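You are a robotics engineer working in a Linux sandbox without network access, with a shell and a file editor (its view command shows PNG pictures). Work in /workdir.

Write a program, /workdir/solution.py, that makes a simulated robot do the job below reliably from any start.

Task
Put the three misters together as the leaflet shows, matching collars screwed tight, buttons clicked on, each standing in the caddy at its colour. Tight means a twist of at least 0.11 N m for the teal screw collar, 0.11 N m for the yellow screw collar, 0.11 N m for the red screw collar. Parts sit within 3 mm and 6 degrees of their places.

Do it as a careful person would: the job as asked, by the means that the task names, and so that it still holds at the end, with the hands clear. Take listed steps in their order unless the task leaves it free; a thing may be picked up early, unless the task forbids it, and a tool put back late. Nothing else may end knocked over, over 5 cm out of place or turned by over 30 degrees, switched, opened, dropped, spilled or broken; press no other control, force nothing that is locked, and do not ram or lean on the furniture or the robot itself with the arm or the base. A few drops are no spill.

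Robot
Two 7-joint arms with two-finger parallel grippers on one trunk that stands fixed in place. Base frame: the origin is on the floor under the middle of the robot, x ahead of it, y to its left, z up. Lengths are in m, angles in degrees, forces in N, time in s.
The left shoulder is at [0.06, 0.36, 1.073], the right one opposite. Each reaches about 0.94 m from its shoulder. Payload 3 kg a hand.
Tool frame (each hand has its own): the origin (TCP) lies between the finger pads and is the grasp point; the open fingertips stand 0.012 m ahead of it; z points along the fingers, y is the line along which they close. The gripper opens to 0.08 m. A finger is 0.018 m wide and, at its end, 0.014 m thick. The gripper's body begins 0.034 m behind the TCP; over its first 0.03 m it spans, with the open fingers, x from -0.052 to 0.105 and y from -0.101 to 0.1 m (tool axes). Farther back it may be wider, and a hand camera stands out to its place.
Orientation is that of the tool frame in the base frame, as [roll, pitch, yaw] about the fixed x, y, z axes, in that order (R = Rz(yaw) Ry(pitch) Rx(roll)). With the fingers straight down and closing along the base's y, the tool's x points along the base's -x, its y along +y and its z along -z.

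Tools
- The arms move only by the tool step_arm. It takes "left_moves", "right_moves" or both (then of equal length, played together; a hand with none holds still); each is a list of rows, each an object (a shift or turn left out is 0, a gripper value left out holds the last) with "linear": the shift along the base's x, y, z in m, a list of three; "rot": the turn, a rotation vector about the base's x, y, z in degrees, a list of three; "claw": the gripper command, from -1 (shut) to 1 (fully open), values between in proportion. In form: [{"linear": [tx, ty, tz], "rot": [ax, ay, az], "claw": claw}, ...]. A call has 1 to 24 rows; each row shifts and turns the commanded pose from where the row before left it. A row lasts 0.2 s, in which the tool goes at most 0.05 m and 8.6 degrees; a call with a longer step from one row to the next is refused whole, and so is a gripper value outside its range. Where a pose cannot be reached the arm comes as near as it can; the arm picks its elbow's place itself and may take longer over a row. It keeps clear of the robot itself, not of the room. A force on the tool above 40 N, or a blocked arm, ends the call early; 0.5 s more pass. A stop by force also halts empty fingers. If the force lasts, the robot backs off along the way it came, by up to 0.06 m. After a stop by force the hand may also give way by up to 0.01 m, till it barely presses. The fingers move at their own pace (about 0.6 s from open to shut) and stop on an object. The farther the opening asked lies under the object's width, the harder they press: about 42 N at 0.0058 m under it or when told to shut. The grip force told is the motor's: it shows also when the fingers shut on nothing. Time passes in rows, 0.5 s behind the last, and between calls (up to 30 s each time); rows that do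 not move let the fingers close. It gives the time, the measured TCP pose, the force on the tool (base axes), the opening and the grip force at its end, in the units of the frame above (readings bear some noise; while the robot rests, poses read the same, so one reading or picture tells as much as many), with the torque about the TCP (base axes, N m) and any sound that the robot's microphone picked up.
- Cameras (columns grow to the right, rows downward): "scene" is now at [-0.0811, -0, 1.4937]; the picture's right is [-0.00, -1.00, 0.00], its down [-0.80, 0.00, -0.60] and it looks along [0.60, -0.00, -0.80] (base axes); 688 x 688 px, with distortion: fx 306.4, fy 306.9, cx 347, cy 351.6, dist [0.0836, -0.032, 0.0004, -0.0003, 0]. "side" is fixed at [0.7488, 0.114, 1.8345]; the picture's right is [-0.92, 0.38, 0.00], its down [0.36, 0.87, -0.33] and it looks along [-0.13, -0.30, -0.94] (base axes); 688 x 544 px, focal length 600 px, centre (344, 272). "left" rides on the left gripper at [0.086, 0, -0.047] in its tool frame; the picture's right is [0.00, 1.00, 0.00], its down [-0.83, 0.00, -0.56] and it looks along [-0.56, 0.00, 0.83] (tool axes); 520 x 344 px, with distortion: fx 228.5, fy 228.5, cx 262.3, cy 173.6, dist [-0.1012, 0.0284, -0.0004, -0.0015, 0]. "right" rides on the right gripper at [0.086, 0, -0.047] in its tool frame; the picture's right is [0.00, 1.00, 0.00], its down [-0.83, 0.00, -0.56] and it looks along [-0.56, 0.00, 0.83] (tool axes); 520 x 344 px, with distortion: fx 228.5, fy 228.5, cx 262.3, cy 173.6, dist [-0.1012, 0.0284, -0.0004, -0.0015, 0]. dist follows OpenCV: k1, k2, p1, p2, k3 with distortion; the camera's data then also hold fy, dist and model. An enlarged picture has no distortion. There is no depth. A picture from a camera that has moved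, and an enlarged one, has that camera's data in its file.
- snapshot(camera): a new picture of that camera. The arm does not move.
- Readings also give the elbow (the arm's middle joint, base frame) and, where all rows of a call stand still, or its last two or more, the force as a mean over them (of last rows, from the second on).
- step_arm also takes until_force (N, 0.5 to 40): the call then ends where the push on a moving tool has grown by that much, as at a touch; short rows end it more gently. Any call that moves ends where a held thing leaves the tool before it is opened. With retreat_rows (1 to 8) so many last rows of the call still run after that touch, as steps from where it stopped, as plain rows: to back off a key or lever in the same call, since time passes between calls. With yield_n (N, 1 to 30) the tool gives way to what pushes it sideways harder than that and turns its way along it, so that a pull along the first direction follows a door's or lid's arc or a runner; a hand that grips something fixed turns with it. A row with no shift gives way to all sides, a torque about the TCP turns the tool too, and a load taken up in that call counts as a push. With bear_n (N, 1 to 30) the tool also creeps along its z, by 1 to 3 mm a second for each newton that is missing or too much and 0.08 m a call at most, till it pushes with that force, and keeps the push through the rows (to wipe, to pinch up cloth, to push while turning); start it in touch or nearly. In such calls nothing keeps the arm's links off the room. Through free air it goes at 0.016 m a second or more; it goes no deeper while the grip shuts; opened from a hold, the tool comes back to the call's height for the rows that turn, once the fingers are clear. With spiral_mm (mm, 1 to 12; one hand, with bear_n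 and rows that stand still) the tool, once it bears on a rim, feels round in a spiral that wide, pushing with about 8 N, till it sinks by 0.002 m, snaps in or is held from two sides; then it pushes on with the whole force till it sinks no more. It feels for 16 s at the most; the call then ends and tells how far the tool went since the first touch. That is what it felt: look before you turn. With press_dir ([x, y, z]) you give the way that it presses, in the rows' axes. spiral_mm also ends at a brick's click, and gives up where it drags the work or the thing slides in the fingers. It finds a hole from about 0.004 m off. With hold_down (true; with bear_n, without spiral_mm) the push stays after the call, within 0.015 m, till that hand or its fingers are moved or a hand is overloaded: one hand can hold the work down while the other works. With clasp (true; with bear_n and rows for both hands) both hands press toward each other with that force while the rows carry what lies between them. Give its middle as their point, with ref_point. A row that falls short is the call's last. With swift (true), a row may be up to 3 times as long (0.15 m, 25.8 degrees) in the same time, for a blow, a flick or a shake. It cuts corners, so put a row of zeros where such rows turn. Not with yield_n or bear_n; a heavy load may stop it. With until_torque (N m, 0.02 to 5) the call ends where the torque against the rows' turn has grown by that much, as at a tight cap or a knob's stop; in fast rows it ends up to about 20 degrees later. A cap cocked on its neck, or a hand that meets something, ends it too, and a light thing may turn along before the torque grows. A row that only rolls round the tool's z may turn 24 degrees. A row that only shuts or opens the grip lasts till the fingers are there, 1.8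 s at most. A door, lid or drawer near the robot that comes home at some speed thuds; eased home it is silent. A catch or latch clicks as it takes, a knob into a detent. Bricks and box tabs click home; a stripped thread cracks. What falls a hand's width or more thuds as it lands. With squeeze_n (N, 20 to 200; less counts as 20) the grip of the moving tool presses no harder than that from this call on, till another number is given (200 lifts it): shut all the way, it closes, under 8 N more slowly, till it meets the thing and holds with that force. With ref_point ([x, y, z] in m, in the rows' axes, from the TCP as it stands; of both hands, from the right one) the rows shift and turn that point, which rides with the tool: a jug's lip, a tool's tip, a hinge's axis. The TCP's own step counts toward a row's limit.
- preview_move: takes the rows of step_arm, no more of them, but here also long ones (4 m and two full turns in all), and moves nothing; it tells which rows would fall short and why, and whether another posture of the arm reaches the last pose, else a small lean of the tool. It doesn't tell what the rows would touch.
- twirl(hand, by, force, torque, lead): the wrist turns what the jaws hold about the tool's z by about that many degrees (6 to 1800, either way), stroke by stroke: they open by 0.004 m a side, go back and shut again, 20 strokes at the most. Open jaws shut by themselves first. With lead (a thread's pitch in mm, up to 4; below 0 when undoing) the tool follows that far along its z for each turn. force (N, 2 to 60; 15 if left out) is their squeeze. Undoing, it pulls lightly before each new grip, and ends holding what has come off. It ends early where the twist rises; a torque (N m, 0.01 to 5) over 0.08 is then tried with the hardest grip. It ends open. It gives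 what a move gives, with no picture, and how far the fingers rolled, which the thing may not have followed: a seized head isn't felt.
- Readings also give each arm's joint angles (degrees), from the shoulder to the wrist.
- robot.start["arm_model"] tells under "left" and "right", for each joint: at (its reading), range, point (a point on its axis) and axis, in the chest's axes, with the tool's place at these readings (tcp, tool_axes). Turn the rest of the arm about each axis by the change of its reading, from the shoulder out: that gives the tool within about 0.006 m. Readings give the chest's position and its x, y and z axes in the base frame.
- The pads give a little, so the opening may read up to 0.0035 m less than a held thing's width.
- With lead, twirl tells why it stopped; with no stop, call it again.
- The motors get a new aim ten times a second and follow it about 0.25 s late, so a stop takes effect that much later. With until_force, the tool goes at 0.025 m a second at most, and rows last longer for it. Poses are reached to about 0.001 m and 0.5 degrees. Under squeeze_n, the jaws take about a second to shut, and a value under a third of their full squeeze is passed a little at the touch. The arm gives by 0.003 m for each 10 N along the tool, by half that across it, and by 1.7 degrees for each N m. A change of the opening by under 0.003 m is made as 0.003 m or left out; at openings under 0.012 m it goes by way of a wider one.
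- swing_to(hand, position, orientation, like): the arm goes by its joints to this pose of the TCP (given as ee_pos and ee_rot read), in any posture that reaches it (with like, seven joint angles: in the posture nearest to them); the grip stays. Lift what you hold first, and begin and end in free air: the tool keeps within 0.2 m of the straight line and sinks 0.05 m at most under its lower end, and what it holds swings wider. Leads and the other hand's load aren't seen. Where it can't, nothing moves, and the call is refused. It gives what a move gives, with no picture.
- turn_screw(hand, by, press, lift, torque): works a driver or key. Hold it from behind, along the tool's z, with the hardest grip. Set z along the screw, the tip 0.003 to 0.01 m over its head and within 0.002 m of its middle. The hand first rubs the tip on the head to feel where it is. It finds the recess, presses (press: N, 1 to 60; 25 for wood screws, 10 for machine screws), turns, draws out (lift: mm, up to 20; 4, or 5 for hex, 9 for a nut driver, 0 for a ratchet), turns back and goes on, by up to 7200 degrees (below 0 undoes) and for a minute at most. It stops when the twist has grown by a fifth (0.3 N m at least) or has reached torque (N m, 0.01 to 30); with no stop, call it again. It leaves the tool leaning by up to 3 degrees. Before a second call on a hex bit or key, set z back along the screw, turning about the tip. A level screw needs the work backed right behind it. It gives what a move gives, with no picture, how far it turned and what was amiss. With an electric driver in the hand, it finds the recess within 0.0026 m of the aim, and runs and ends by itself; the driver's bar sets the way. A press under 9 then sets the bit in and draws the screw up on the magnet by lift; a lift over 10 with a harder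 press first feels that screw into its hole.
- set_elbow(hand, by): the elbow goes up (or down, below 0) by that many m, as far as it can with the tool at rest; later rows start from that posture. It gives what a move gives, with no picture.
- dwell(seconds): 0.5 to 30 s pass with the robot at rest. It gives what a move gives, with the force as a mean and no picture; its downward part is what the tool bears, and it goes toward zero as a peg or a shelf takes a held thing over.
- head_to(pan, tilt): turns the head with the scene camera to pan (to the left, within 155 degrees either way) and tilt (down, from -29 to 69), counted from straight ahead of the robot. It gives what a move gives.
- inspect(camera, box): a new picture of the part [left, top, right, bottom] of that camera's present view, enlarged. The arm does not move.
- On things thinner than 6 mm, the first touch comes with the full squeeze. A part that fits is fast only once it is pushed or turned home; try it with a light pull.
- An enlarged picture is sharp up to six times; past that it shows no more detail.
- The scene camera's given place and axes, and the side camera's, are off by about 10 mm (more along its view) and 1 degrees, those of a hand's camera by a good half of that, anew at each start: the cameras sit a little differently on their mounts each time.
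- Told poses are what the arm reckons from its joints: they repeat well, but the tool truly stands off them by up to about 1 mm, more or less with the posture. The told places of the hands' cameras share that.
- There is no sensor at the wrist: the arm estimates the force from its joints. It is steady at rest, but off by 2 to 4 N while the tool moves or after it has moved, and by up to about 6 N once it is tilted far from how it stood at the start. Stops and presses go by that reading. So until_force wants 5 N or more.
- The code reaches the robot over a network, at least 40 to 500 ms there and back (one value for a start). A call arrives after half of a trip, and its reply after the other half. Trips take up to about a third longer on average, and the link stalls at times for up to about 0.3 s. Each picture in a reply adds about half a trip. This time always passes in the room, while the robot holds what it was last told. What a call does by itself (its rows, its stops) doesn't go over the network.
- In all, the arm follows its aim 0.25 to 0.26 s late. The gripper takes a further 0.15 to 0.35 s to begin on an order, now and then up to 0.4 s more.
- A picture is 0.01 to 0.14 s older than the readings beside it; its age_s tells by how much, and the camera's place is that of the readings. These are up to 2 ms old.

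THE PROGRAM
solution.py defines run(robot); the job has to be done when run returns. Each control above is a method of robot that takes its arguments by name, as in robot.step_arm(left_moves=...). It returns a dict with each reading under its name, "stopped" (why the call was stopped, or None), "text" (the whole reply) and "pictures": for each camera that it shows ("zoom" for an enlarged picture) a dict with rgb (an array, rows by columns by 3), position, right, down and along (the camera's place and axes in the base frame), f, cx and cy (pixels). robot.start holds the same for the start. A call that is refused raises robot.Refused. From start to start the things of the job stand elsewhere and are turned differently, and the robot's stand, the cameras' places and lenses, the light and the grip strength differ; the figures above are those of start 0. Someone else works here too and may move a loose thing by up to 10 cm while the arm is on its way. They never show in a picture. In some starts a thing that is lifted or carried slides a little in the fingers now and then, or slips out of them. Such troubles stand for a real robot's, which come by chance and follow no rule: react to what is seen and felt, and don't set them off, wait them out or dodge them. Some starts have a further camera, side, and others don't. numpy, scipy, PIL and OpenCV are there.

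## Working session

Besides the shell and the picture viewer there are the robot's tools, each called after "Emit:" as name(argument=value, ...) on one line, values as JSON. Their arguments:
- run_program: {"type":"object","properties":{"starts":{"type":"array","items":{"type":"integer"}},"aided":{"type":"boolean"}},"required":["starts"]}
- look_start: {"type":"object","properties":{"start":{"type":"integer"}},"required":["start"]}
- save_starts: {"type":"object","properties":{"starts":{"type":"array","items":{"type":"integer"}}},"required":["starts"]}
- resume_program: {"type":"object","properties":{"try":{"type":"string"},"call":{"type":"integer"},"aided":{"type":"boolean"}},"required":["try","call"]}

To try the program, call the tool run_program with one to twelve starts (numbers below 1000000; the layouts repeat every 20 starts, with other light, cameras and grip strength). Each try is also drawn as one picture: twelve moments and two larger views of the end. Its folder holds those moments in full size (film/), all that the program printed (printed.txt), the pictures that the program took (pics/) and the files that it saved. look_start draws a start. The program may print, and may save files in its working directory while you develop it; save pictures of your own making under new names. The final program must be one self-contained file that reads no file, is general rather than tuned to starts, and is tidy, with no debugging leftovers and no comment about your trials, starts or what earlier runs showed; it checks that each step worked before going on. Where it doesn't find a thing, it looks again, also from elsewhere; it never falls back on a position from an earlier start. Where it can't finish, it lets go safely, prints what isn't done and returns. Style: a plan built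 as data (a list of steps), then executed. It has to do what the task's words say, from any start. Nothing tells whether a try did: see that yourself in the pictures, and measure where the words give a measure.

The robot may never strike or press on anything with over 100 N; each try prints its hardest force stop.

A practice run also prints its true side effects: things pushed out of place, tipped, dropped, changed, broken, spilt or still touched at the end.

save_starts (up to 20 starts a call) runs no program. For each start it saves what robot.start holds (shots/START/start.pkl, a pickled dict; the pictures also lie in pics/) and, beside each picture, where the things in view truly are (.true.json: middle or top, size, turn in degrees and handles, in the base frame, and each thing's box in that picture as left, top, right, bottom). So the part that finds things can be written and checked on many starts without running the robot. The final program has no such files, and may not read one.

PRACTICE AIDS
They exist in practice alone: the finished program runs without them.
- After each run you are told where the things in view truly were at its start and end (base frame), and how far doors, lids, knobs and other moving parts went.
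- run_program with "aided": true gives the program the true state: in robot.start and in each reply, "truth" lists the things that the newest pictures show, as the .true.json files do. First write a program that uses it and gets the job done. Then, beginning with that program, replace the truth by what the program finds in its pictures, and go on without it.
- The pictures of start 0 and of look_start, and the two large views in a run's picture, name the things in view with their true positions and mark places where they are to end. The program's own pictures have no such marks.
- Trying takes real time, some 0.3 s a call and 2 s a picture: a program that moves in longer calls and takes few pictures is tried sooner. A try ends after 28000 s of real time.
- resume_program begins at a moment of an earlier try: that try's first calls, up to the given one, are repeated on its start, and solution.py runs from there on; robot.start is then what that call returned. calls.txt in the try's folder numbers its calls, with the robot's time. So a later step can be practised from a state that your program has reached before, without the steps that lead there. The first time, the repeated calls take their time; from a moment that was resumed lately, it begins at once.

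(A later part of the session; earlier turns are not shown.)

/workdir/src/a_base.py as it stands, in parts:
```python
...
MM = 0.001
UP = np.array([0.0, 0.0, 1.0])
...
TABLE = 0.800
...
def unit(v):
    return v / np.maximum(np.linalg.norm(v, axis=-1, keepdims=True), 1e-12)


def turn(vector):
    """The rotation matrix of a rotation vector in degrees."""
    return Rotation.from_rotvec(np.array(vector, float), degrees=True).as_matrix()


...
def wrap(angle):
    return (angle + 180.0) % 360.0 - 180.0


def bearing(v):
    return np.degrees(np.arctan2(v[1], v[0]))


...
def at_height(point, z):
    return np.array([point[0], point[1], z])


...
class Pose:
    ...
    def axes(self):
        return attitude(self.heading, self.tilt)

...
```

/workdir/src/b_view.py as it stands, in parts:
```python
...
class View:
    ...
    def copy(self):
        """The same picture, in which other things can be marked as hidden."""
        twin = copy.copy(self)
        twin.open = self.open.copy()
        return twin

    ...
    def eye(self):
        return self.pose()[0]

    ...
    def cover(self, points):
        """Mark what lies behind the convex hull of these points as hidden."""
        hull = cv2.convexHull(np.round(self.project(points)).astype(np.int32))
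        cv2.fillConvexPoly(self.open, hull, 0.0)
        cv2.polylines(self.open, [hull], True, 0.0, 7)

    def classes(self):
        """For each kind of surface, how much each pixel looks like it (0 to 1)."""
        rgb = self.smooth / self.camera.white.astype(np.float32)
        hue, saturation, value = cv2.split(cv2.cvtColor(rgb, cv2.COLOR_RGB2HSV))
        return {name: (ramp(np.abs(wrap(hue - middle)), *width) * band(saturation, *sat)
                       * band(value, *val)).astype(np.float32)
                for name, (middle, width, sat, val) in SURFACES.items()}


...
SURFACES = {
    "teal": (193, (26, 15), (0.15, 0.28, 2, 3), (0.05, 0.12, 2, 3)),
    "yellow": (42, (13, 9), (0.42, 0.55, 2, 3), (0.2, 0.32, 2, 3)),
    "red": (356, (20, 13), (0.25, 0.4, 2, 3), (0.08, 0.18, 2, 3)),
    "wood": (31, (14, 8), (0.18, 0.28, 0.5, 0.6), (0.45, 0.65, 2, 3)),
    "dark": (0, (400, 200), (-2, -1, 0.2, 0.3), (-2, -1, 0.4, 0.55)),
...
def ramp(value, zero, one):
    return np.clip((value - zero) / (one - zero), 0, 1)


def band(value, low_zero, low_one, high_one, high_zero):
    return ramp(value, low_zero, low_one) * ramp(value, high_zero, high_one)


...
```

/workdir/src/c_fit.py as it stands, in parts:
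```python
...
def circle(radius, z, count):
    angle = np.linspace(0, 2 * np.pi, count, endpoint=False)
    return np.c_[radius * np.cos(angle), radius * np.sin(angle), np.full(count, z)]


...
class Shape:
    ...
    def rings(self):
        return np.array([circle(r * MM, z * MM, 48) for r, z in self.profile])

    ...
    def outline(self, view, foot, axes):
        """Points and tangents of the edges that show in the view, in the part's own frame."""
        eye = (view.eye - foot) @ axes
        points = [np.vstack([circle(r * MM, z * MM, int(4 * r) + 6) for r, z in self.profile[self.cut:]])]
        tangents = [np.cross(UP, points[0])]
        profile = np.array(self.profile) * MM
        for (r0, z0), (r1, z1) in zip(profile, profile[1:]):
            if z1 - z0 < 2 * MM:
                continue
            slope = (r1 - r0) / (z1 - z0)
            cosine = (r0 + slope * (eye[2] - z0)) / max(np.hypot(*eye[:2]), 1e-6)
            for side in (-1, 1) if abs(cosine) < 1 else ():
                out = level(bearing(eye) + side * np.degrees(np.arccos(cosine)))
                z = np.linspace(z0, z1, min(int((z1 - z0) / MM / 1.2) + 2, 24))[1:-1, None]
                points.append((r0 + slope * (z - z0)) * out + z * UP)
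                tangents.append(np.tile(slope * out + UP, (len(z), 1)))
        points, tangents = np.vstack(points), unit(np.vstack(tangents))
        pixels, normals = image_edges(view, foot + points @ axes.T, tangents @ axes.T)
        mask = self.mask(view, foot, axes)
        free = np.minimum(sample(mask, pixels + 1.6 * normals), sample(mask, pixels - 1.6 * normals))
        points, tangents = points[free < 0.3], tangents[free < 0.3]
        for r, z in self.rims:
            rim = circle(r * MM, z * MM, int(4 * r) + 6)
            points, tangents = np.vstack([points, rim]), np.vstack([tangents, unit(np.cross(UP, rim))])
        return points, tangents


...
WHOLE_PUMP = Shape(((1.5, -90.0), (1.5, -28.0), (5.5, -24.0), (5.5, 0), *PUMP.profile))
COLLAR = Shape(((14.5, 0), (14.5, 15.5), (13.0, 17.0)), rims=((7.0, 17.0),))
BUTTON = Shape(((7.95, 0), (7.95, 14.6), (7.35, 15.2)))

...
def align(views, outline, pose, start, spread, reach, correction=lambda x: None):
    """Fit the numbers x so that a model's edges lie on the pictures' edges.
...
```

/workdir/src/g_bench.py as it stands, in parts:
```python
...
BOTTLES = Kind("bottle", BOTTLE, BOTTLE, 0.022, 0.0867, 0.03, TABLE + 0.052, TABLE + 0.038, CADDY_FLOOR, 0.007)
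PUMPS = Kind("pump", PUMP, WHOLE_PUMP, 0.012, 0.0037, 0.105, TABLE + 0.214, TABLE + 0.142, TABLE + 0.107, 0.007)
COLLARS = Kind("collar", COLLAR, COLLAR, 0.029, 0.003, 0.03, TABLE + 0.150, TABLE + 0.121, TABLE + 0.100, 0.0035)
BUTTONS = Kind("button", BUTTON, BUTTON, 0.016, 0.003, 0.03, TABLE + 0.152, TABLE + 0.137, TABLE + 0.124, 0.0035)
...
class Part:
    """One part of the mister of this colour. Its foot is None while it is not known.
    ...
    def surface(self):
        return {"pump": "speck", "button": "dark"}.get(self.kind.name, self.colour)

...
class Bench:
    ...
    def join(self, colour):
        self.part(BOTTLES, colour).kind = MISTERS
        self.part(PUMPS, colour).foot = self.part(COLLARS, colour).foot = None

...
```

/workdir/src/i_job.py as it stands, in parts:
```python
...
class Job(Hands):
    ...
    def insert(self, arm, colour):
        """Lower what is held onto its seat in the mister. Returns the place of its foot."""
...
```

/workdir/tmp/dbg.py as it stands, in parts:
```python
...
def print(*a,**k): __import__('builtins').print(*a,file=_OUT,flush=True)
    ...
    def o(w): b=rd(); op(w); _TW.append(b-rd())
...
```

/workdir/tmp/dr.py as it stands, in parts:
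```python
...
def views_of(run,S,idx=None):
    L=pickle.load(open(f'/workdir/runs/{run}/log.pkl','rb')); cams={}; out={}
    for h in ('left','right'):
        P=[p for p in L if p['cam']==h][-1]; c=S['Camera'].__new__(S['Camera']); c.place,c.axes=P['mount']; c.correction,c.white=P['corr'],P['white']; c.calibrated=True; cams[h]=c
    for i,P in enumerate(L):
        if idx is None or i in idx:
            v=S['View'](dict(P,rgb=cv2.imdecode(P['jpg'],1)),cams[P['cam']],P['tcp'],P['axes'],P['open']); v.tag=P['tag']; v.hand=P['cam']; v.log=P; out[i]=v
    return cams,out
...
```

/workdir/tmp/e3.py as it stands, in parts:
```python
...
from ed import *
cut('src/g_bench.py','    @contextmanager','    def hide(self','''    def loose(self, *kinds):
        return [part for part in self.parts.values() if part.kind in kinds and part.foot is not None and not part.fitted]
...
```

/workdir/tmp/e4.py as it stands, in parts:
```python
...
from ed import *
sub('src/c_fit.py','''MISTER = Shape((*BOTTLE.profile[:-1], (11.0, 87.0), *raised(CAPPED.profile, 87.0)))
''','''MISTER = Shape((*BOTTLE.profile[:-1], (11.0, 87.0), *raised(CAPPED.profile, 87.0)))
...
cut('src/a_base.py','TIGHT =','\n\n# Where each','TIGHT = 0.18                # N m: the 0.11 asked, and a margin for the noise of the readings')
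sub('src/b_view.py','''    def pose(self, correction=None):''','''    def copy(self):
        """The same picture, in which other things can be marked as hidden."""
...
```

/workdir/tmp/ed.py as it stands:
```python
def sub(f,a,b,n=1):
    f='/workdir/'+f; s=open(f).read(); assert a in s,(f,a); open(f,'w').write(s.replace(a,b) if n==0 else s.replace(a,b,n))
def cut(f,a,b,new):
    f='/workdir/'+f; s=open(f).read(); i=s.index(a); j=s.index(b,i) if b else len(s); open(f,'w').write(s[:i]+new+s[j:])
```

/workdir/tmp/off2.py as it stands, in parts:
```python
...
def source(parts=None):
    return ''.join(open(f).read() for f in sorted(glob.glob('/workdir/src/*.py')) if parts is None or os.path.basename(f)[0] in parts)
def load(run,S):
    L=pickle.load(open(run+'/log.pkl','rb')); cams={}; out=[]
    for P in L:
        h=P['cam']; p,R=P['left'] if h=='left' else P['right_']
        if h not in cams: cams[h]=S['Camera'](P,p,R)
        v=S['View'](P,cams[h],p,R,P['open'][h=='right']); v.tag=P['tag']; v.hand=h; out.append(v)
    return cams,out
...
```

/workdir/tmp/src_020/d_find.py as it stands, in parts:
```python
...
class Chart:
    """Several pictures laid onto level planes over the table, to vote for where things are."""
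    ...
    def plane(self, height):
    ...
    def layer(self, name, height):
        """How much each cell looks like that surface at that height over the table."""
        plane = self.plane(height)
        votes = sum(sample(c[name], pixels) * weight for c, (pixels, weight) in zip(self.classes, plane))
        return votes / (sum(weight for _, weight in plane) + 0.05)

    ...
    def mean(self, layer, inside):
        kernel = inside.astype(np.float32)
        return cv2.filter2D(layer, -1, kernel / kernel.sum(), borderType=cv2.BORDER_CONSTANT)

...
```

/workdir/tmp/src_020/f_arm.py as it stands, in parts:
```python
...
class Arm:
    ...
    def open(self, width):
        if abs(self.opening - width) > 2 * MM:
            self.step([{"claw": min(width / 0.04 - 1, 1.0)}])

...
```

View /workdir/tmp/a.png

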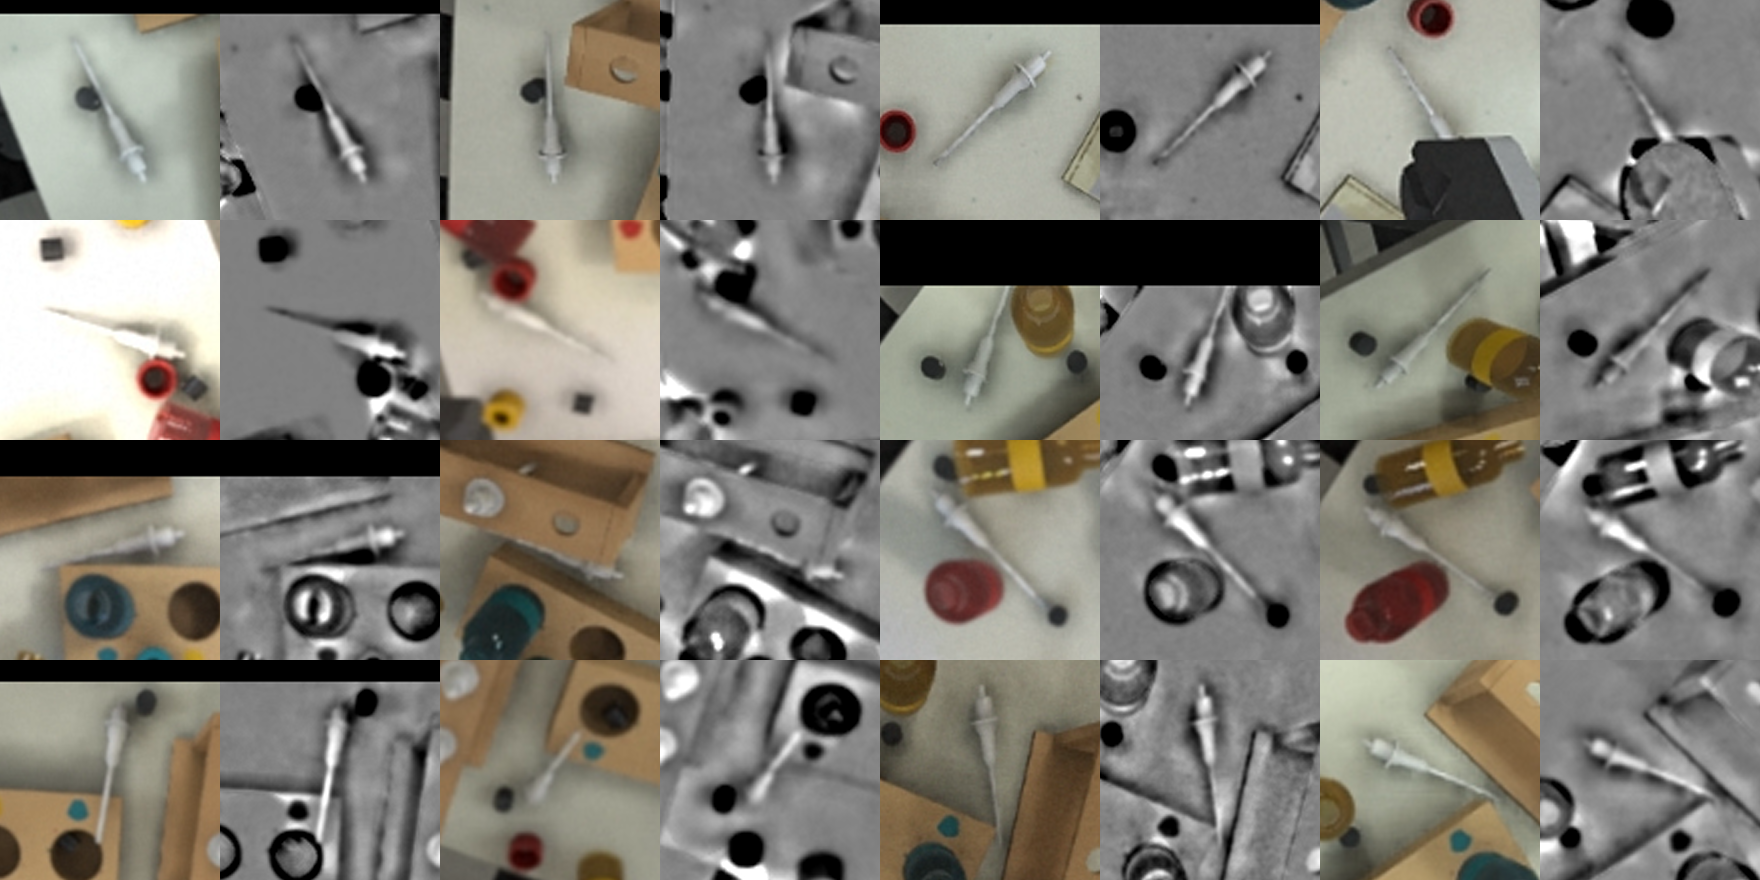

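```bash
cd /workdir && python - <<'E'
import sys; sys.path.insert(0,'tmp')
from ed import *
sub('src/b_view.py','''        return {name: (ramp(np.abs(wrap(hue - middle)), *width) * band(saturation, *sat)
                       * band(value, *val)).astype(np.float32)
                for name, (middle, width, sat, val) in SURFACES.items()}
''','''        found = {name: (ramp(np.abs(wrap(hue - middle)), *width) * band(saturation, *sat)
                        * band(value, *val)).astype(np.float32)
                 for name, (middle, width, sat, val) in SURFACES.items()}
        ridge = cv2.morphologyEx(rgb[..., 2], cv2.MORPH_TOPHAT, cv2.getStructuringElement(cv2.MORPH_ELLIPSE, (15, 15)))
        return {**found, "white": found["pale"] * ramp(ridge / (rgb[..., 2] + 0.05), 0.03, 0.18)}
''')
sub('src/g_bench.py','"pump": "speck"','"pump": "white"')
E
cat > tmp/h1.py <<'E'
from dr import *
exec(source())
from scipy.ndimage import map_coordinates
def body_points(shape,grow,shrink=1.0):
    r,z=np.array(shape.profile).T*MM
    out=[]
    for h in np.linspace(z[0]+2*MM,z[-1]-2*MM,int((z[-1]-z[0])/(6*MM))+2):
        out.append(circle(np.interp(h,z,r)*shrink+grow,h,6))
    return np.vstack(out)
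def hunt(views,shape,surface,near,rng,count=4):
    chart=Chart(views); H=np.arange(0,.14,.005); votes=[]
    for h in H: votes.append(chart.layer(surface,h)); chart.planes.clear()
    votes=np.stack(votes,-1); origin=np.array([chart.xs[0],chart.ys[0],TABLE]); cell=np.array([chart.CELL,chart.CELL,.005])
    z0,z1=shape.profile[0][1]*MM,shape.height; mid=(z0+z1)/2*UP
    core=body_points(shape,0,.6)-mid
    shell=np.vstack([body_points(shape,6*MM),circle(.5*shape.radius,z0-6*MM,6),circle(.3*shape.radius,z1+6*MM,6)])-mid
    def score(m,R):
        def at(p): return m[:,None]+p@R.transpose(0,2,1)
        def val(p): return map_coordinates(votes,np.moveaxis((p-origin)/cell,-1,0),order=1,mode='nearest')
        c=at(core)
        return val(c).mean(1)-val(at(shell)).mean(1)-20*np.maximum(TABLE-c[...,2].min(1),0)
    from scipy.ndimage import uniform_filter
    k=int(2*shape.radius/chart.CELL)
    w=np.maximum(votes-uniform_filter(votes,(2*k+5,2*k+5,1)),0)**4*np.exp(-np.linalg.norm(chart.grid[...,:2]-near[:2],axis=2)/.1)[...,None]
    N=6000
    m=origin+cell*np.stack(np.unravel_index(rng.choice(w.size,N,p=(w/w.sum(dtype=float)).ravel()),w.shape),1)
    R=Rotation.random(N,random_state=rng).as_matrix(); m=m+R[:,:,2]*rng.uniform(-.5,.5,(N,1))*(z1-z0)
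    s=score(m,R)
    for spread in np.geomspace(1,.1,30):
        keep=np.argsort(-s)[:max(int(.85*len(s)),300)]; m,R,s=m[keep],R[keep],s[keep]
        R2=turn(rng.normal(0,20*spread,m.shape))@R; R2[rng.random(len(m))<.1]*=(1,-1,-1); m2=m+rng.normal(0,.008*spread,m.shape)+R[:,:,2]*rng.normal(0,.2*spread*(z1-z0),(len(m),1)); s2=score(m2,R2); b=s2>s
        m[b],R[b],s[b]=m2[b],R2[b],s2[b]
    out=[]
    for i in np.argsort(-s):
        if all(np.linalg.norm(m[i]-o[1])>.025 for o in out): out.append((s[i],m[i],R[i]))
    return out[:count]
KN={'bottle':BOTTLES,'pump':PUMPS,'collar':COLLARS,'button':BUTTONS}
def cases(starts):
  for s in starts:
    D=pickle.load(open(f'runs/025_start{s}/drops.pkl','rb')); _,V=views_of(f'025_start{s}',globals())
    for i,t in enumerate(D['odd']):
        if t['centre'][2]<.7: continue
        kind=KN[t['name'].split()[-1]]; colour=t['name'].split()[0]; c=np.array(t['centre'])
        def masked(vs):
            vs=[v.copy() for v in vs]
            for v in vs:
                for u in D['T']:
                    k=KN.get(u['name'].split()[-1]); cu=np.array(u['centre'])
                    if k and u is not t and np.linalg.norm(cu-c)>.004 and cu[2]>.7:
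                        if u['tilt']<15 or u['tilt']>170: v.cover(at_height(cu,u['foot_top_z'][1]-k.shape.height)+k.shape.rings().reshape(-1,3))
                        elif k is kind: v.cover(cu+max(u['size'])*.6*np.vstack([circle(1,0,12),circle(.1,.008/max(u['size']),4)]))
            return vs
        yield s,i,t,kind,Part(kind,colour).surface,masked([V[j] for j in range(D['first'],D['first']+13) if V[j].tag=='sweep']),masked([V[j] for j in D['zooms'][i]])
if __name__=='__main__':
  out={}
  for s,i,t,kind,surf,W,Z in cases([int(a) for a in sys.argv[1:]]):
    rng=np.random.default_rng(0); c=np.array(t['centre']); t0=time.time()
    r=hunt(W,kind.whole,surf,c+[.06,-.05,0],rng); out[s,i]=r
    print(s,i,t['name'],t['tilt'],' | '.join('%.2f d%.0f t%.0f'%(a,np.linalg.norm(m-c)*1e3,np.degrees(np.arccos(R[2,2]))) for a,m,R in r),'%.0fs'%(time.time()-t0),flush=True)
  pickle.dump(out,open('tmp/hunt%s.pkl'%sys.argv[1],'wb'))
E
(python tmp/h1.py 40 41 42 > tmp/m1.txt 2>&1 &); python tmp/h1.py 45 47 49 > tmp/m2.txt 2>&1; sleep 5; cat tmp/m1.txt tmp/m2.txt
```

```text
40 1 yellow mister bottle 90 0.55 d423 t54 | 0.53 d436 t55 | 0.50 d11 t109 | 0.46 d412 t54 11s
40 2 spray pump 85 0.59 d358 t95 | 0.46 d391 t128 | 0.45 d340 t77 | 0.45 d323 t8 9s
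40 3 red mister bottle 90 0.54 d3 t85 | 0.45 d275 t46 | 0.43 d262 t50 | 0.42 d321 t6 10s
40 4 teal screw collar 14 0.67 d2 t149 8s
40 5 spray button 0 0.70 d2 t139 7s
40 6 yellow screw collar 0 0.64 d3 t162 | 0.54 d511 t72 8s
40 7 red screw collar 0 0.59 d326 t87 | 0.58 d430 t49 | 0.54 d438 t63 | 0.52 d6 t20 9s
41 0 spray pump 80 0.55 d2 t78 | 0.49 d483 t92 | 0.45 d141 t180 | 0.44 d410 t61 9s
41 2 red mister bottle 0 0.58 d18 t172 | 0.56 d8 t2 8s
41 3 spray pump 85 0.57 d284 t3 | 0.56 d184 t122 | 0.52 d541 t81 | 0.50 d496 t58 9s
41 4 teal screw collar 0 0.67 d8 t45 8s
41 5 spray button 88 0.74 d1 t137 9s
41 6 red screw collar 180 0.69 d4 t168 8s
41 7 spray button 87 0.68 d1 t132 9s
42 0 teal mister bottle 90 0.56 d5 t95 | 0.40 d331 t47 | 0.40 d25 t109 10s
42 1 spray pump 115 0.58 d369 t91 | 0.49 d16 t117 | 0.49 d327 t4 | 0.48 d449 t167 8s
42 2 yellow mister bottle 0 0.53 d4 t2 | 0.40 d485 t134 6s
42 3 teal screw collar 90 0.71 d3 t70 9s
42 4 spray button 89 0.53 d463 t54 | 0.47 d509 t150 | 0.45 d390 t132 | 0.45 d434 t48 9s
42 5 spray button 88 0.73 d1 t130 8s
42 6 red screw collar 180 0.63 d5 t171 10s
45 0 yellow mister bottle 89 0.42 d3 t92 | 0.39 d614 t121 | 0.37 d590 t40 | 0.35 d32 t20 9s
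45 1 red mister bottle 90 0.57 d3 t91 | 0.40 d472 t131 6s
45 2 spray pump 85 0.48 d529 t99 | 0.37 d459 t54 | 0.36 d390 t17 | 0.36 d439 t170 10s
45 3 teal screw collar 90 0.67 d1 t118 9s
45 4 spray button 88 0.66 d1 t119 9s
45 5 spray button 0 0.71 d1 t134 8s
45 6 red screw collar 180 0.53 d105 t87 | 0.48 d7 t166 | 0.45 d415 t92 | 0.43 d403 t118 9s
45 7 spray button 90 0.58 d3 t116 | 0.55 d407 t64 | 0.52 d305 t125 | 0.49 d680 t147 8s
47 0 spray pump 85 0.63 d340 t173 | 0.48 d423 t86 | 0.48 d166 t45 | 0.46 d348 t49 8s
47 1 yellow mister bottle 0 0.51 d4 t11 | 0.42 d556 t45 | 0.41 d28 t10 | 0.37 d540 t148 8s
47 2 spray pump 85 0.58 d311 t7 | 0.54 d482 t55 | 0.51 d322 t86 | 0.43 d304 t104 9s
47 3 red mister bottle 90 0.57 d9 t98 | 0.51 d29 t123 | 0.44 d32 t141 | 0.44 d396 t41 8s
47 4 teal screw collar 0 0.61 d7 t166 8s
47 5 spray button 0 0.62 d1 t117 8s
47 7 spray button 0 0.74 d2 t61 9s
47 8 red screw collar 0 0.51 d5 t48 | 0.47 d75 t57 | 0.46 d43 t79 | 0.45 d398 t43 9s
49 0 spray pump 85 0.54 d409 t94 | 0.49 d383 t103 | 0.49 d374 t51 | 0.42 d151 t43 7s
49 1 yellow mister bottle 90 0.49 d11 t105 | 0.38 d37 t22 9s
49 2 red mister bottle 0 0.60 d7 t5 | 0.49 d35 t14 9s
49 3 spray pump 85 0.57 d356 t5 | 0.47 d376 t96 | 0.47 d487 t5 | 0.45 d513 t116 11s
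49 4 teal screw collar 0 0.67 d4 t9 8s
49 5 spray button 0 0.76 d1 t45 8s
49 6 spray button 0 0.59 d314 t46 | 0.57 d325 t93 | 0.51 d3 t126 | 0.48 d735 t101 9s
49 7 red screw collar 0 0.66 d2 t158 8s
49 8 spray button 88 0.60 d2 t124 6s
```

```bash
cd /workdir && python - <<'E'
import sys; sys.path.insert(0,'tmp')
from ed import *
sub('tmp/h1.py','chart=Chart(views);','chart=Chart(views,[(a-.3,a+.3) for a in near[:2]]);')
sub('tmp/h1.py','votes.append(chart.layer(surface,h));','votes.append(chart.layer(surface,h)*ramp(sum(w for _,w in chart.plane(h)),1,3));')
sub('tmp/h1.py','-20*np.maximum(TABLE-c[...,2].min(1),0)','-20*np.maximum(TABLE-c[...,2].min(1),0)-.7*np.maximum(np.linalg.norm((m-near)[:,:2],axis=1),.1)+.07')
sub('tmp/h1.py','max(int(.85*len(s)),300)','max(int(.92*len(s)),600)')
E
(python tmp/h1.py 40 41 42 > tmp/m1.txt 2>&1 &); python tmp/h1.py 45 47 49 > tmp/m2.txt 2>&1; sleep 5; cat tmp/m1.txt tmp/m2.txt
```

```text
40 1 yellow mister bottle 90 0.51 d11 t109 | 0.41 d36 t31 5s
40 2 spray pump 85 0.24 d10 t87 | 0.23 d52 t102 | 0.21 d189 t139 | 0.20 d146 t162 6s
40 3 red mister bottle 90 0.55 d2 t91 | 0.38 d270 t42 | 0.38 d25 t88 | 0.37 d30 t37 7s
40 4 teal screw collar 14 0.67 d4 t144 4s
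40 5 spray button 0 0.61 d6 t142 4s
40 6 yellow screw collar 0 0.64 d3 t155 4s
40 7 red screw collar 0 0.52 d6 t13 | 0.46 d112 t102 3s
41 0 spray pump 80 0.54 d2 t80 | 0.38 d24 t89 | 0.33 d34 t172 | 0.33 d50 t149 4s
41 2 red mister bottle 0 0.57 d13 t172 | 0.54 d16 t2 4s
41 3 spray pump 85 0.34 d290 t87 | 0.31 d4 t100 | 0.29 d131 t98 | 0.28 d149 t86 4s
41 4 teal screw collar 0 0.57 d9 t126 3s
41 5 spray button 88 0.74 d1 t129 3s
41 6 red screw collar 180 0.69 d5 t168 4s
41 7 spray button 87 0.68 d1 t52 5s
42 0 teal mister bottle 90 0.56 d2 t91 | 0.39 d27 t49 6s
42 1 spray pump 115 0.52 d8 t116 | 0.36 d20 t105 | 0.35 d138 t91 | 0.35 d42 t62 6s
42 2 yellow mister bottle 0 0.54 d3 t8 | 0.39 d27 t12 6s
42 3 teal screw collar 90 0.70 d4 t79 4s
42 4 spray button 89 0.44 d5 t133 5s
42 5 spray button 88 0.73 d1 t123 4s
42 6 red screw collar 180 0.63 d6 t177 4s
45 0 yellow mister bottle 89 0.42 d1 t89 | 0.35 d30 t16 | 0.32 d26 t107 6s
45 1 red mister bottle 90 0.57 d4 t93 | 0.35 d26 t83 6s
45 2 spray pump 85 0.26 d174 t136 | 0.26 d317 t135 | 0.25 d177 t149 | 0.25 d292 t28 5s
45 3 teal screw collar 90 0.67 d2 t120 4s
45 4 spray button 88 0.67 d1 t136 3s
45 5 spray button 0 0.72 d1 t144 3s
45 6 red screw collar 180 0.49 d8 t173 | 0.48 d105 t81 3s
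45 7 spray button 90 0.59 d3 t99 4s
47 0 spray pump 85 0.38 d2 t90 | 0.30 d64 t136 | 0.28 d42 t140 | 0.28 d25 t86 5s
47 1 yellow mister bottle 0 0.51 d6 t7 | 0.39 d33 t13 | 0.34 d20 t50 4s
47 2 spray pump 85 0.31 d25 t82 | 0.31 d4 t80 | 0.28 d189 t162 | 0.24 d54 t155 5s
47 3 red mister bottle 90 0.58 d5 t94 | 0.51 d28 t131 | 0.49 d31 t125 5s
47 4 teal screw collar 0 0.61 d7 t164 4s
47 5 spray button 0 0.63 d1 t110 4s
47 7 spray button 0 0.74 d2 t45 4s
47 8 red screw collar 0 0.51 d5 t128 | 0.49 d75 t83 | 0.45 d42 t101 4s
49 0 spray pump 85 0.30 d8 t91 | 0.27 d186 t39 | 0.27 d60 t156 | 0.26 d35 t53 7s
49 1 yellow mister bottle 90 0.50 d9 t100 | 0.36 d38 t26 4s
49 2 red mister bottle 0 0.60 d8 t2 | 0.48 d34 t15 5s
49 3 spray pump 85 0.38 d6 t92 | 0.30 d51 t100 | 0.28 d94 t88 | 0.27 d23 t85 5s
49 4 teal screw collar 0 0.67 d3 t8 3s
49 5 spray button 0 0.76 d2 t53 5s
49 6 spray button 0 0.51 d3 t68 4s
49 7 red screw collar 0 0.67 d3 t153 4s
49 8 spray button 88 0.60 d2 t66 4s
```

```bash
cd /workdir && python - <<'E'
import sys; sys.path.insert(0,'tmp')
from ed import *
sub('src/c_fit.py','''        for r, z in self.rims:
            rim = circle(r * MM, z * MM, int(4 * r) + 6)
            points, tangents = np.vstack([points, rim]), np.vstack([tangents, unit(np.cross(UP, rim))])
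''','''        for r, z in self.rims:
            if eye[2] > z * MM > 0 or eye[2] < z == 0:
                rim = circle(r * MM, z * MM, 48)
                points, tangents = np.vstack([points, rim]), np.vstack([tangents, unit(np.cross(UP, rim))])
''')
sub('src/c_fit.py','rims=((7.0, 17.0),))','rims=((11.7, 0), (7.0, 17.0)))')
sub('src/c_fit.py','(7.35, 15.2)))','(7.35, 15.2)), rims=((2.7, 0),))')
E
cat > tmp/h2.py <<'E'
from h1 import *
def fit_free(views,shape,middle,axes,reach):
    mid=(shape.profile[0][1]*MM+shape.height)/2*UP
    def pose(x):
        R=axes@turn([*x[3:],0]); return x[:3]-R@mid,R
    x,share=align(views,lambda v,x:shape.outline(v,*pose(x)),pose,(*middle,0,0),(reach,)*3+(20,20),reach)
    return share,x[:3],pose(x)[1],pose(x)[0]
def lean(R): return np.degrees(np.arccos(np.clip(R[2,2],-1,1)))
if __name__=='__main__':
  H={**pickle.load(open('tmp/hunt40.pkl','rb')),**pickle.load(open('tmp/hunt45.pkl','rb'))}; out={}
  for s,i,t,kind,surf,W,Z in cases([int(a) for a in sys.argv[1:]]):
    c=np.array(t['centre']); t0=time.time(); sh=kind.whole
    a,m,R=min(H[s,i],key=lambda r:np.linalg.norm(r[1]-c))
    if np.linalg.norm(m-c)>.03: continue
    F=np.diag([1.,-1,-1])
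    starts=[R,R@F] if kind in(BOTTLES,PUMPS) else [np.eye(3),F]+[turn([0,0,b])@turn([0,90,0]) for b in range(0,360,45)]
    res=[]
    for R0 in starts:
        r=fit_free(Z,sh,m,R0,.01); r=fit_free(Z,sh,r[1],r[2],.003); res.append(r)
    res.sort(key=lambda r:-r[0]); out[s,i]=res
    print(s,i,t['name'],t['tilt'],' | '.join('%.2f d%.0f t%.0f b%.0f'%(a,np.linalg.norm(m-c)*1e3,lean(R),bearing(R[:,2])) for a,m,R,_ in res[:5]),'%.0fs'%(time.time()-t0),flush=True)
  pickle.dump(out,open('tmp/fit%s.pkl'%sys.argv[1],'wb'))
E
(python tmp/h2.py 40 41 42 > tmp/m1.txt 2>&1 &); python tmp/h2.py 45 47 49 > tmp/m2.txt 2>&1; sleep 5; cat tmp/m1.txt tmp/m2.txt
```

```text
40 1 yellow mister bottle 90 0.41 d2 t99 b-55 | 0.34 d2 t80 b123 4s
40 2 spray pump 85 0.74 d1 t85 b-35 | 0.36 d17 t93 b146 2s
40 3 red mister bottle 90 0.82 d1 t91 b-7 | 0.29 d5 t89 b173 2s
40 4 teal screw collar 14 0.83 d1 t16 b172 | 0.62 d3 t163 b-7 | 0.50 d1 t106 b-37 | 0.48 d3 t80 b-180 | 0.47 d8 t95 b137 9s
40 5 spray button 0 0.88 d1 t1 b-48 | 0.49 d1 t94 b-89 | 0.47 d3 t89 b-143 | 0.46 d4 t79 b53 | 0.45 d3 t90 b135 8s
40 6 yellow screw collar 0 0.87 d1 t1 b28 | 0.60 d2 t178 b-53 | 0.40 d1 t104 b90 | 0.38 d4 t93 b-45 | 0.38 d2 t100 b138 11s
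40 7 red screw collar 0 0.74 d1 t1 b-20 | 0.51 d2 t179 b-8 | 0.39 d2 t87 b-7 | 0.38 d1 t91 b43 | 0.37 d3 t89 b176 11s
41 0 spray pump 80 0.80 d1 t80 b-60 | 0.39 d5 t100 b121 1s
41 2 red mister bottle 0 0.67 d1 t1 b64 | 0.39 d24 t173 b-127 2s
41 3 spray pump 85 0.50 d1 t97 b27 | 0.40 d12 t76 b-155 2s
41 4 teal screw collar 0 0.39 d25 t155 b-98 | 0.37 d27 t24 b78 | 0.33 d21 t84 b48 | 0.33 d5 t94 b1 | 0.31 d29 t92 b136 10s
41 5 spray button 88 0.83 d1 t91 b104 | 0.78 d0 t88 b-76 | 0.66 d3 t84 b14 | 0.65 d4 t96 b-166 | 0.59 d0 t93 b-165 7s
41 6 red screw collar 180 0.93 d0 t179 b152 | 0.66 d2 t2 b-43 | 0.47 d2 t108 b2 | 0.45 d3 t89 b-177 | 0.43 d2 t79 b-130 9s
41 7 spray button 87 0.93 d1 t88 b26 | 0.92 d1 t88 b26 | 0.62 d4 t84 b117 | 0.61 d1 t4 b152 | 0.57 d5 t88 b-65 7s
42 0 teal mister bottle 90 0.89 d1 t91 b-134 | 0.30 d2 t89 b46 2s
42 1 spray pump 115 0.72 d0 t115 b-135 | 0.31 d11 t63 b46 2s
42 2 yellow mister bottle 0 0.93 d1 t0 b115 | 0.78 d23 t180 b-71 2s
42 3 teal screw collar 90 0.91 d0 t90 b62 | 0.60 d2 t88 b-120 | 0.44 d4 t97 b-5 | 0.42 d9 t98 b139 | 0.39 d3 t8 b99 10s
42 4 spray button 89 0.32 d21 t79 b-92 | 0.29 d21 t74 b64 | 0.28 d4 t85 b11 | 0.27 d11 t153 b50 | 0.27 d19 t89 b-179 9s
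42 5 spray button 88 0.85 d1 t88 b-22 | 0.81 d1 t89 b158 | 0.80 d1 t90 b158 | 0.53 d4 t90 b69 | 0.52 d3 t84 b-113 11s
42 6 red screw collar 180 0.93 d1 t180 b-153 | 0.61 d2 t1 b130 | 0.37 d3 t93 b-91 | 0.36 d3 t90 b-50 | 0.36 d1 t74 b-5 12s
45 0 yellow mister bottle 89 0.87 d1 t89 b105 | 0.38 d3 t85 b-75 3s
45 1 red mister bottle 90 0.87 d1 t90 b179 | 0.37 d1 t87 b-1 2s
45 3 teal screw collar 90 0.86 d1 t90 b-27 | 0.85 d1 t90 b-27 | 0.58 d2 t89 b153 | 0.49 d2 t3 b-111 | 0.46 d5 t98 b41 11s
45 4 spray button 88 0.88 d0 t88 b-156 | 0.88 d0 t88 b-156 | 0.64 d2 t11 b-84 | 0.63 d1 t81 b114 | 0.54 d2 t61 b-65 10s
45 5 spray button 0 0.83 d1 t1 b-119 | 0.58 d1 t93 b-137 | 0.58 d2 t90 b-86 | 0.52 d1 t87 b-45 | 0.51 d2 t90 b-11 8s
45 6 red screw collar 180 0.84 d1 t180 b112 | 0.44 d6 t86 b-135 | 0.42 d14 t10 b-38 | 0.42 d2 t95 b94 | 0.41 d4 t88 b127 10s
45 7 spray button 90 0.86 d1 t90 b68 | 0.74 d1 t88 b-112 | 0.74 d1 t88 b-112 | 0.59 d5 t84 b156 | 0.58 d4 t78 b158 9s
47 0 spray pump 85 0.74 d1 t86 b-112 | 0.40 d9 t89 b67 2s
47 1 yellow mister bottle 0 0.89 d1 t0 b-156 | 0.33 d5 t174 b-116 2s
47 2 spray pump 85 0.76 d1 t84 b-24 | 0.36 d3 t101 b157 2s
47 3 red mister bottle 90 0.95 d2 t90 b88 | 0.35 d1 t81 b-96 2s
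47 4 teal screw collar 0 0.90 d2 t0 b173 | 0.63 d2 t179 b-7 | 0.42 d4 t89 b-82 | 0.42 d7 t97 b43 | 0.39 d6 t79 b-140 10s
47 5 spray button 0 0.90 d1 t2 b-31 | 0.55 d1 t89 b-48 | 0.52 d1 t82 b-85 | 0.51 d1 t178 b121 | 0.44 d1 t90 b90 7s
47 7 spray button 0 0.95 d1 t1 b-128 | 0.57 d2 t180 b49 | 0.50 d1 t90 b166 | 0.47 d1 t82 b-48 | 0.44 d1 t87 b-122 9s
47 8 red screw collar 0 0.77 d2 t0 b174 | 0.50 d2 t179 b0 | 0.40 d2 t106 b-10 | 0.36 d3 t87 b45 | 0.33 d2 t87 b177 10s
49 0 spray pump 85 0.64 d2 t85 b41 | 0.27 d12 t92 b-139 2s
49 1 yellow mister bottle 90 0.75 d1 t91 b96 | 0.28 d2 t81 b-82 2s
49 2 red mister bottle 0 0.83 d1 t0 b-145 | 0.68 d24 t179 b-69 2s
49 3 spray pump 85 0.71 d1 t85 b-136 | 0.36 d7 t90 b47 2s
49 4 teal screw collar 0 0.78 d0 t3 b-105 | 0.57 d1 t179 b33 | 0.44 d5 t92 b-92 | 0.38 d5 t87 b94 | 0.35 d5 t90 b-136 11s
49 5 spray button 0 0.77 d1 t3 b-151 | 0.46 d1 t90 b-93 | 0.46 d1 t89 b87 | 0.45 d1 t177 b22 | 0.45 d1 t93 b-38 9s
49 6 spray button 0 0.74 d0 t1 b-87 | 0.47 d2 t89 b-2 | 0.45 d1 t179 b63 | 0.42 d5 t88 b169 | 0.41 d1 t86 b81 9s
49 7 red screw collar 0 0.84 d1 t0 b83 | 0.63 d1 t179 b8 | 0.42 d6 t87 b133 | 0.40 d1 t113 b-6 | 0.39 d8 t94 b-127 9s
49 8 spray button 88 0.74 d1 t89 b-145 | 0.53 d0 t87 b35 | 0.53 d2 t83 b124 | 0.53 d2 t84 b124 | 0.51 d1 t11 b-44 10s
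```

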